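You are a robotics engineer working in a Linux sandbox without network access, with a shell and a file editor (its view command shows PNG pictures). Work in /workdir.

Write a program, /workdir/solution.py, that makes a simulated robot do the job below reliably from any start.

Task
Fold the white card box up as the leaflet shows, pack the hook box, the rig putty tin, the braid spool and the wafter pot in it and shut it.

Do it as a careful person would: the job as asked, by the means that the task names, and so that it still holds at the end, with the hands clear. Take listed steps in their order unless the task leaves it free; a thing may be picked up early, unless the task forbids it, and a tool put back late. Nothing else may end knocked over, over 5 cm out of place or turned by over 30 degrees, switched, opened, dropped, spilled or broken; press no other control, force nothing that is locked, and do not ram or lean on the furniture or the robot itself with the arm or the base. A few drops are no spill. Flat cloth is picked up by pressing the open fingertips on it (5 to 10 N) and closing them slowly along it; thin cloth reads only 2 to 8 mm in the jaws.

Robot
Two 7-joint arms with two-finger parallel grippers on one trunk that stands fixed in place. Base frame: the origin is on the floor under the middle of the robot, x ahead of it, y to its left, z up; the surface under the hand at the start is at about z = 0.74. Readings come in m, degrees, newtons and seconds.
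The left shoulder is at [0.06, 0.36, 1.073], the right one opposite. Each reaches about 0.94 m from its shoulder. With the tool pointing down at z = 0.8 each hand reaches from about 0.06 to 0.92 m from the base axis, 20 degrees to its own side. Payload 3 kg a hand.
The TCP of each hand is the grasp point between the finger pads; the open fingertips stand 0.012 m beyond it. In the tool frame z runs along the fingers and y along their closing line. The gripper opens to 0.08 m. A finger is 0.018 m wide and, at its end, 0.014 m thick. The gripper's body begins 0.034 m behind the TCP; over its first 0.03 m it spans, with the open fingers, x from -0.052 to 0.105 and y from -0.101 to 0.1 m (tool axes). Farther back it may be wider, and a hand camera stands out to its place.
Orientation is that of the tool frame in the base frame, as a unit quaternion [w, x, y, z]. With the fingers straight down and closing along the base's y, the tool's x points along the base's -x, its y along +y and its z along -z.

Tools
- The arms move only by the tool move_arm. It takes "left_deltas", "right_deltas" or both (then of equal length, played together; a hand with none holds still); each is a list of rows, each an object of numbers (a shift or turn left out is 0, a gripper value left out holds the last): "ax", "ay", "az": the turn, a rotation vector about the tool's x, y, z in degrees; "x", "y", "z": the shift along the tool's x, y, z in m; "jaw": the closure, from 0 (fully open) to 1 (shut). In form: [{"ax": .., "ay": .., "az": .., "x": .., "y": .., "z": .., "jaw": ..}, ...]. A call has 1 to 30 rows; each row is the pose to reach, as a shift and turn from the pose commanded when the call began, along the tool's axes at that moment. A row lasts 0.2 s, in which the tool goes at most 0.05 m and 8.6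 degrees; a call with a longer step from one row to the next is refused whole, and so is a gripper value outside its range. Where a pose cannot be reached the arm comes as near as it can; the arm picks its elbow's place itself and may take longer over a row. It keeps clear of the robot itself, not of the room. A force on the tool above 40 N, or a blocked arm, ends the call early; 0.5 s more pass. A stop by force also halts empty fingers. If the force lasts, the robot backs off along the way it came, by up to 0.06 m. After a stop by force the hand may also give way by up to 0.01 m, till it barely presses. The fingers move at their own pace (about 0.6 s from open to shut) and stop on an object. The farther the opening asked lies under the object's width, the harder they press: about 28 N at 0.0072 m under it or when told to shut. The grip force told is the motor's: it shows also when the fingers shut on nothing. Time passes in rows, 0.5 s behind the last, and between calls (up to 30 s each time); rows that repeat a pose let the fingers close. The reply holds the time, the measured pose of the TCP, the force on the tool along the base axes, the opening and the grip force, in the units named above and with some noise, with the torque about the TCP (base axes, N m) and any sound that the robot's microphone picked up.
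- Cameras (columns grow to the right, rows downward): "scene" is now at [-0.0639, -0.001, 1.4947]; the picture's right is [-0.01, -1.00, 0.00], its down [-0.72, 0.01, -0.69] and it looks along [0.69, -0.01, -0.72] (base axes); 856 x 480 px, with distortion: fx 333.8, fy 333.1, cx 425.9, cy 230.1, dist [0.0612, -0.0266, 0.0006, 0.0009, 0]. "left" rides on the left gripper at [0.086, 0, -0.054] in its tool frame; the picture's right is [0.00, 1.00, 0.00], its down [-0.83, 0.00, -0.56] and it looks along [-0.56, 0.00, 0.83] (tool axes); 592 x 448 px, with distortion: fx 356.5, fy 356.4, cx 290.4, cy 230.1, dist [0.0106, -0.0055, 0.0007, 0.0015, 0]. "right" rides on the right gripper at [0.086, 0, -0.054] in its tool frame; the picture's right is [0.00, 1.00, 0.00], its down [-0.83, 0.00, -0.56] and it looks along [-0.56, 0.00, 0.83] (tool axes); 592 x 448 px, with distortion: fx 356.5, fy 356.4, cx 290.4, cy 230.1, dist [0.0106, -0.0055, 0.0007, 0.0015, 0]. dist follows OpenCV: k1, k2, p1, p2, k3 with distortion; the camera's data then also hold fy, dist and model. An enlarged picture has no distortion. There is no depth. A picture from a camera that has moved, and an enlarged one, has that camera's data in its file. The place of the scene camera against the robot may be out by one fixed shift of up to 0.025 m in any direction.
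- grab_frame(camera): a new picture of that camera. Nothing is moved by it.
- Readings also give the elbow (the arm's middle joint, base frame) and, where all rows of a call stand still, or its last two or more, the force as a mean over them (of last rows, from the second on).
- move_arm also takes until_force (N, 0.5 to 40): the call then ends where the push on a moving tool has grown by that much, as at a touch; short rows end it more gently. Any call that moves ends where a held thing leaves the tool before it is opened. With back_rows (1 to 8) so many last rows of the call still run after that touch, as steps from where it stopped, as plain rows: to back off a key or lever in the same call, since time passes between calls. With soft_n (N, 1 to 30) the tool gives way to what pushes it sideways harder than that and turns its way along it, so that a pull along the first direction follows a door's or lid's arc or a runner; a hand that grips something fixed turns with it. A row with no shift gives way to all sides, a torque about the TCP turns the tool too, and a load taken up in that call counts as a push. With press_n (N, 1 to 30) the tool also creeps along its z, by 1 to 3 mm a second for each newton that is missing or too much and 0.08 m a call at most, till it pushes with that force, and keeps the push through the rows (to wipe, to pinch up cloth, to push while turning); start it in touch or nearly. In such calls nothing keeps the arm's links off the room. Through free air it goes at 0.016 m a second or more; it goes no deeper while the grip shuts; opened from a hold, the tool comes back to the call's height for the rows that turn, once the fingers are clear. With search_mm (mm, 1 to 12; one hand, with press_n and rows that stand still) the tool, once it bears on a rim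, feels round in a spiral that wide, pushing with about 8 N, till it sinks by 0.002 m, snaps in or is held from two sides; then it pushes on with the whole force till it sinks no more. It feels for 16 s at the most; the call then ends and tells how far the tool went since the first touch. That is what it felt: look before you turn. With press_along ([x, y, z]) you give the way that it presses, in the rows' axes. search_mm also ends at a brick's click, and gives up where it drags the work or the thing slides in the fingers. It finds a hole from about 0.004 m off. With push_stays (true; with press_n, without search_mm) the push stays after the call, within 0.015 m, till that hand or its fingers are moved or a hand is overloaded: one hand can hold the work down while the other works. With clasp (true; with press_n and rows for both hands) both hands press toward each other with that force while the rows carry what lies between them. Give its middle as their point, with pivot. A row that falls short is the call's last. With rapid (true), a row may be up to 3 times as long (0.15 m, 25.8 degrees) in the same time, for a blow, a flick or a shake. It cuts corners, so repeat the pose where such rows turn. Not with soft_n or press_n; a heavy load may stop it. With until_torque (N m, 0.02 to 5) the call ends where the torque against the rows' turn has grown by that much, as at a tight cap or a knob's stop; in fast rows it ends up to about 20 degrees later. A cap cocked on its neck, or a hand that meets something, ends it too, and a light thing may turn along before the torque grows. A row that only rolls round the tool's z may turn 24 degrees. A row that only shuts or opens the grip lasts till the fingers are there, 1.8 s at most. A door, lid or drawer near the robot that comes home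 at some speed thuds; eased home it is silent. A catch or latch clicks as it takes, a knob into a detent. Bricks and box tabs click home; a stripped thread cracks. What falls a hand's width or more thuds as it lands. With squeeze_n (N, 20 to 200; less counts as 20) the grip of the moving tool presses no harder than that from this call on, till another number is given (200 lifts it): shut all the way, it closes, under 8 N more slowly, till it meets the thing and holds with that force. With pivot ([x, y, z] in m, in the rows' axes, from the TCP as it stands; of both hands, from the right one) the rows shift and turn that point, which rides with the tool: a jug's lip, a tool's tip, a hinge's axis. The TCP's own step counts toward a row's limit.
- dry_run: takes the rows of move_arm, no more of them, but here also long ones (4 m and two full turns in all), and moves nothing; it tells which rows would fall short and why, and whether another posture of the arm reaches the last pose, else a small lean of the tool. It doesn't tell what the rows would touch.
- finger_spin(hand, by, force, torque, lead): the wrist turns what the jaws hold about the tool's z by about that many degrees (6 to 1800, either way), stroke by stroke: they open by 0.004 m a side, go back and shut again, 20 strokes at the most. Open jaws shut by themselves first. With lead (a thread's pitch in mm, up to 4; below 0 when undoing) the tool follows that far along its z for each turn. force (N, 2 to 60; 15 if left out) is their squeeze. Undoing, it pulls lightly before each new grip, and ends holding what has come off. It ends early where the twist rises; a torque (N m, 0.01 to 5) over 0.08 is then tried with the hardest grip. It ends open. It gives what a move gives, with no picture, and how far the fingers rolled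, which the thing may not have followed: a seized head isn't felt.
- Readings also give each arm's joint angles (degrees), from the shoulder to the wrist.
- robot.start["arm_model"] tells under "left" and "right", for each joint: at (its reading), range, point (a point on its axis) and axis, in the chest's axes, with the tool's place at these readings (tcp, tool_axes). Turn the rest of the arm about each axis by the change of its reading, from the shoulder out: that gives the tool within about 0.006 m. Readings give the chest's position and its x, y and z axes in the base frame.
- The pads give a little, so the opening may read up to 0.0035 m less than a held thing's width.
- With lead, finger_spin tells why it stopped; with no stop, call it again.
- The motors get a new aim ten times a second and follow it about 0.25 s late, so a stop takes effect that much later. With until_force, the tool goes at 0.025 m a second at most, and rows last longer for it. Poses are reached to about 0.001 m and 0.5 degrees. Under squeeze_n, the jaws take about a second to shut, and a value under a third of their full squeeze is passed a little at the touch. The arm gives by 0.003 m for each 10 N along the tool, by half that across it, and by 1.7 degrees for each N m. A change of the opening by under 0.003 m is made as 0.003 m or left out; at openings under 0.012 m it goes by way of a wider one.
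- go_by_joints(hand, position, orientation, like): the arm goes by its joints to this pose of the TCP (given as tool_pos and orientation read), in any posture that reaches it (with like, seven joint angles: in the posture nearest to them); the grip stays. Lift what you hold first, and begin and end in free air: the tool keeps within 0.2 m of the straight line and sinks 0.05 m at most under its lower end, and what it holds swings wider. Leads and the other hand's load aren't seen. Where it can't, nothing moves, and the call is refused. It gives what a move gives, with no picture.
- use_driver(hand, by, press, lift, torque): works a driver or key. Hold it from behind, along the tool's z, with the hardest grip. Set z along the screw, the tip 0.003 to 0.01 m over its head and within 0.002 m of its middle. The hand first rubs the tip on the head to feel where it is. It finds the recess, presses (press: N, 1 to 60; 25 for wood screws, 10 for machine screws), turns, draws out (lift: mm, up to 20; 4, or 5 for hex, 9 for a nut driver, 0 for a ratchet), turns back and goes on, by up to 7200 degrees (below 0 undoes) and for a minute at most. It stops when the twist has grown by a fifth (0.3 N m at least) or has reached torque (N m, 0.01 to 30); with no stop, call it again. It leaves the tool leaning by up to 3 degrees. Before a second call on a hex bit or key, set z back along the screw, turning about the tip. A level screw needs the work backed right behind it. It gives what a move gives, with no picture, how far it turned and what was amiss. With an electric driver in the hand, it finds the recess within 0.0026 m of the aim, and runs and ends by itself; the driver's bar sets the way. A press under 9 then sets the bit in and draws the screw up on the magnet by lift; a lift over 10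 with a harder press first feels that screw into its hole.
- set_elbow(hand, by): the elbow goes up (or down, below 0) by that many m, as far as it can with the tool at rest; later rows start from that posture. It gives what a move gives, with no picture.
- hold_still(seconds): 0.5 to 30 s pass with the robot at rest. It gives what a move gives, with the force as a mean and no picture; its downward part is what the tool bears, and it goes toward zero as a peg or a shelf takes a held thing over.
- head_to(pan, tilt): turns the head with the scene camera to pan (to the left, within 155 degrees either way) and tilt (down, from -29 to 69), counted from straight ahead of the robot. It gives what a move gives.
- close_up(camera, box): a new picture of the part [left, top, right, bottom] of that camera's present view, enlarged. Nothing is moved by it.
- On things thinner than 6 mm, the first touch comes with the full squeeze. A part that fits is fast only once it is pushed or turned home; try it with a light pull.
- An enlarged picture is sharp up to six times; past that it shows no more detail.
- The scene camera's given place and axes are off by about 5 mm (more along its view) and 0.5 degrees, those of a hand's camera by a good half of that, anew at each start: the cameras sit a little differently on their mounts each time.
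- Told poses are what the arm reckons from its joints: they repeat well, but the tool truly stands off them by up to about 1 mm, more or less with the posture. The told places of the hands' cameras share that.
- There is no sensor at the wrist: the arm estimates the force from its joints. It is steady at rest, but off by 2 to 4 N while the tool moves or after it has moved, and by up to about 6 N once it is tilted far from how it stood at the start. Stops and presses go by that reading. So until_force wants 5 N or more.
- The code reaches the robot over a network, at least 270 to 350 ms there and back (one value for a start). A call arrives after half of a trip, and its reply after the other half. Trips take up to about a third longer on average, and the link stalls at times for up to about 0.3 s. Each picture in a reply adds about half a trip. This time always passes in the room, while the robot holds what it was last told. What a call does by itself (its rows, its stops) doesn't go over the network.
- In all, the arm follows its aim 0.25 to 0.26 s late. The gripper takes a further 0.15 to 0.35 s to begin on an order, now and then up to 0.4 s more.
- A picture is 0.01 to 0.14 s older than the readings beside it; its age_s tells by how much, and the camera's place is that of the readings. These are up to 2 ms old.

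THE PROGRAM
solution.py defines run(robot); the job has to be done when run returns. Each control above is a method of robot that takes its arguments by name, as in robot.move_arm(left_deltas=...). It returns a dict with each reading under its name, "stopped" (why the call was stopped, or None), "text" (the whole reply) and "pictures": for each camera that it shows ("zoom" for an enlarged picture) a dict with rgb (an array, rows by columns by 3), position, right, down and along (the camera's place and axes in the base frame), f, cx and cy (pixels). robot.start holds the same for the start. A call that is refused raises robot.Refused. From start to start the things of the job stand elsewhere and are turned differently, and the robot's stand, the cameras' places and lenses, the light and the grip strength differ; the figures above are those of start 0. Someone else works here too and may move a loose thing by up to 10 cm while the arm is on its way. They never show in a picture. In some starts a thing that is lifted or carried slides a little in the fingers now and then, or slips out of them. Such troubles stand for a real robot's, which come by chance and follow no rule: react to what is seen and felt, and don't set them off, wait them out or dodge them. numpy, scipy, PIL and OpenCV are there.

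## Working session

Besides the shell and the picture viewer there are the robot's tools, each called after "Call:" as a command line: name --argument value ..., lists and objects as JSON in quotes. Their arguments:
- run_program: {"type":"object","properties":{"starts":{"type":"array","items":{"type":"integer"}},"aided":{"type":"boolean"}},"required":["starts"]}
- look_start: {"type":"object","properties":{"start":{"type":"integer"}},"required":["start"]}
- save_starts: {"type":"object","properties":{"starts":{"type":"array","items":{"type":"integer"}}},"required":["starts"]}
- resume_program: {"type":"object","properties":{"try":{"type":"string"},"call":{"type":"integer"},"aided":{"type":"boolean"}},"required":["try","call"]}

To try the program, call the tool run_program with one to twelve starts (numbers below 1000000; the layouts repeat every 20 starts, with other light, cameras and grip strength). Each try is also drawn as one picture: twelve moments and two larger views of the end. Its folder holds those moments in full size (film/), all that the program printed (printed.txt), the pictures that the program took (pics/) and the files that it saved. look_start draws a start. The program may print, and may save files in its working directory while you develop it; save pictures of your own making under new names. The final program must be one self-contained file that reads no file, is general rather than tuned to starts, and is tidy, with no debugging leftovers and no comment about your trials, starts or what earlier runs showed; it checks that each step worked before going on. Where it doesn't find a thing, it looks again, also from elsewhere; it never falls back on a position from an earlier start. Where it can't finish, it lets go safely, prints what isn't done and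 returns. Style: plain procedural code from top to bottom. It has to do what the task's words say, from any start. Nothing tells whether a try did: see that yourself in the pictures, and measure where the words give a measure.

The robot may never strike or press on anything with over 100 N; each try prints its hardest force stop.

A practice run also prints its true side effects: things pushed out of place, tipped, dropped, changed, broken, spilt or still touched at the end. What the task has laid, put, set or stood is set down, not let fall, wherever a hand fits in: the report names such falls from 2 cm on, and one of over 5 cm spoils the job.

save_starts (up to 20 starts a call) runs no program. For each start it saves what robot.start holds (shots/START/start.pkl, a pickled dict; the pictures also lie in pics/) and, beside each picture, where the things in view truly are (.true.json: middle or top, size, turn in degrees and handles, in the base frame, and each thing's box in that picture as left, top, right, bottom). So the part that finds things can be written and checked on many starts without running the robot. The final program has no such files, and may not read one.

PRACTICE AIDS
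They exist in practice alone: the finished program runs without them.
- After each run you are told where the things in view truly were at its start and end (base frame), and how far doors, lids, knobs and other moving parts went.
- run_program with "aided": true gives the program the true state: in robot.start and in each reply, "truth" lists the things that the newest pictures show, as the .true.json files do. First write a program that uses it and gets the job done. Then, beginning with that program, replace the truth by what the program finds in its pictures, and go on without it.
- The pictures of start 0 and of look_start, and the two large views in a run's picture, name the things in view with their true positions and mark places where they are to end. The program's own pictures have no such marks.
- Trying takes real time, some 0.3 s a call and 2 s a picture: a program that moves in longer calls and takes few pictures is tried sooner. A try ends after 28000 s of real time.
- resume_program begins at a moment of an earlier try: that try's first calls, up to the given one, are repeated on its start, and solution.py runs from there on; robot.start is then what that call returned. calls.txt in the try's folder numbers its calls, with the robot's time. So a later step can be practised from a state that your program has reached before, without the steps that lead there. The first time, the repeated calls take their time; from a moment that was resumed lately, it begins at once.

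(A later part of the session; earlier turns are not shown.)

```bash
cd /workdir; md5sum solution.py runs/105_start158/solution.py runs/106_start167/solution.py; python3 - <<'E'
from PIL import Image, ImageDraw
import glob,os
ds=sorted(glob.glob('/workdir/runs/105_start*')+glob.glob('/workdir/runs/106_start*'))
W=Image.new('RGB',(4*420,3*300))
for i,d in enumerate(ds):
    fs=sorted(glob.glob(d+'/pics/*.png'),key=lambda f:int(os.path.basename(f).split('_')[0]))
    im=Image.open(fs[-1]).convert('RGB'); w,h=im.size
    im=im.crop((int(w*.15),0,int(w*.85),h)).resize((420,300)); ImageDraw.Draw(im).text((4,4),d[-8:],fill='yellow')
    W.paste(im,((i%4)*420,(i//4)*300))
W.save('/tmp/ends.png')
E
cat runs/10[56]_start*/printed.txt | sort | uniq -c | cut -c1-140
```

```text
8e09bdb356002e5f7c37f348efb244ef  solution.py
8e09bdb356002e5f7c37f348efb244ef  runs/105_start158/solution.py
8e09bdb356002e5f7c37f348efb244ef  runs/106_start167/solution.py
      1 Backing off: stopped in row 19 (right hand): the held thing left the tool; the commanded pose is now the measured one
      1 Backing off: stopped in row 3 (left hand): the force on the tool passed its limit at 40 N (the readings are from after the stop); th
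      1 Backing off: stopped in row 3 (right hand): the force on the tool passed its limit at 40 N (the readings are from after the stop); t
      2 Backing off: stopped in row 6 (left hand): the force on the tool passed its limit at 40 N (the readings are from after the stop); th
      1 Backing off: stopped in row 6 (left hand): the held thing left the tool; the commanded pose is now the measured one
     12 The box is folded, packed and shut.
```

View /tmp/ends.png

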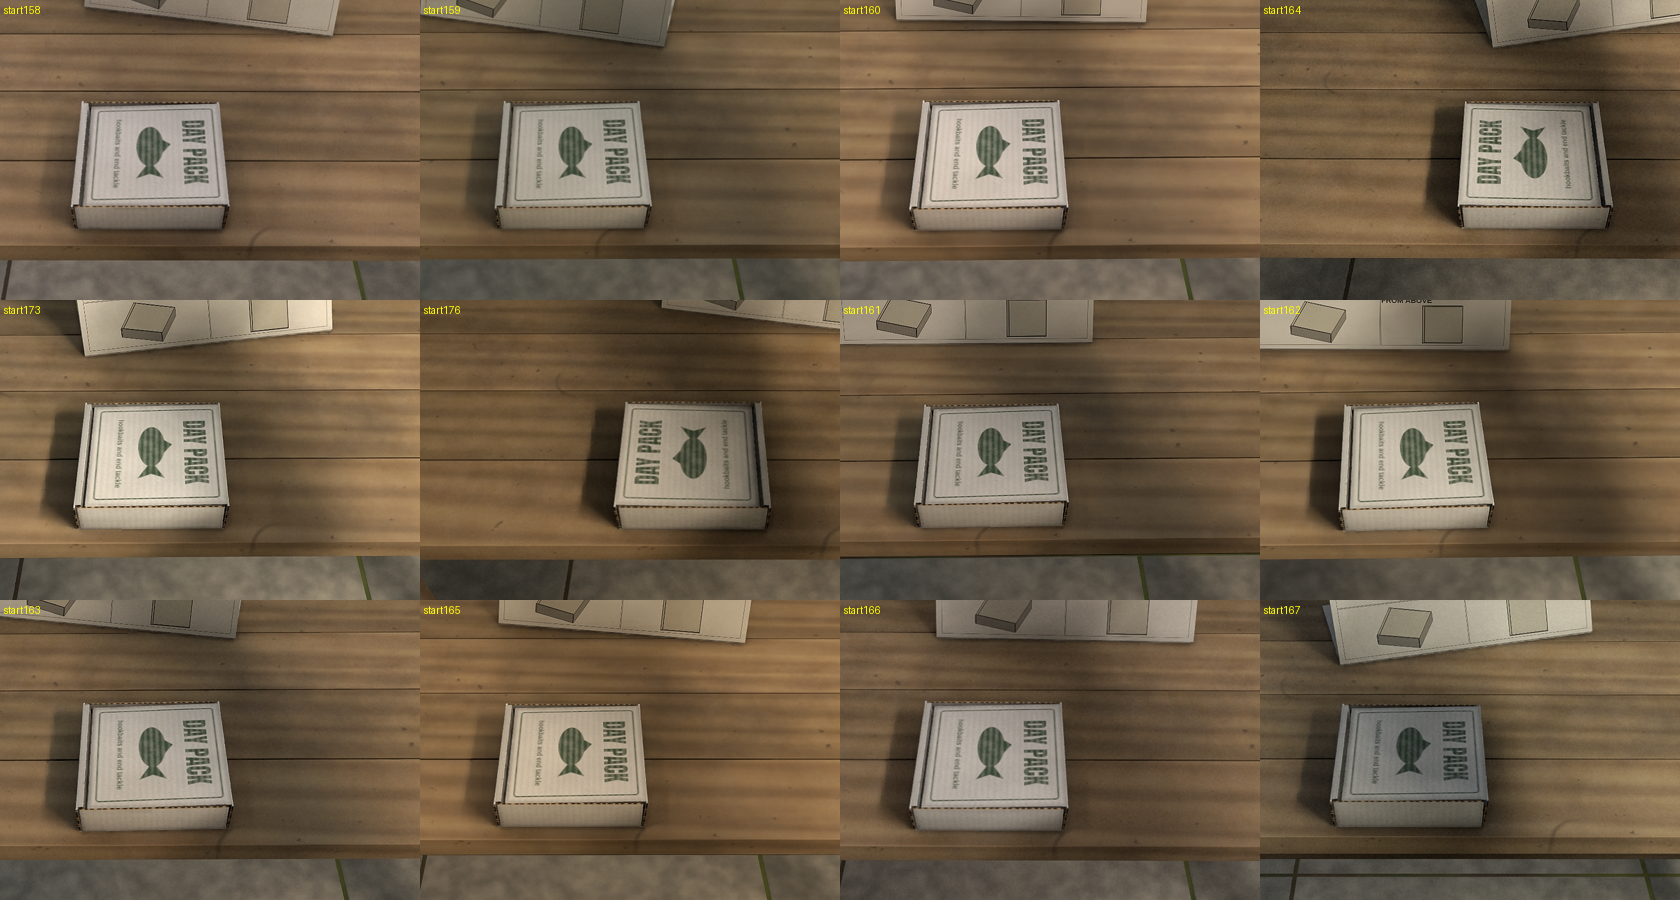

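View /workdir/runs/105_start160/film.png

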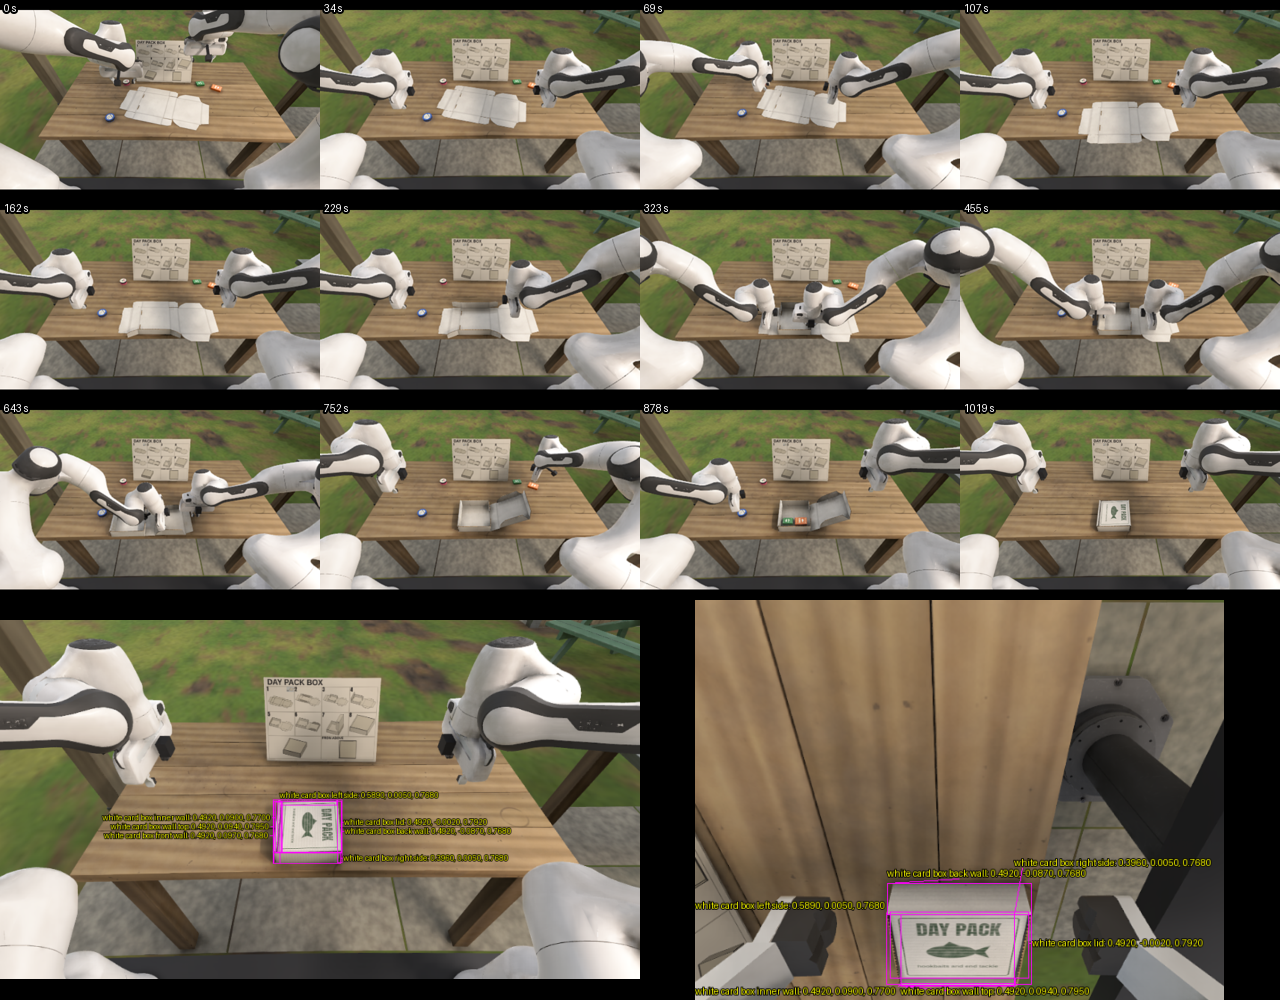

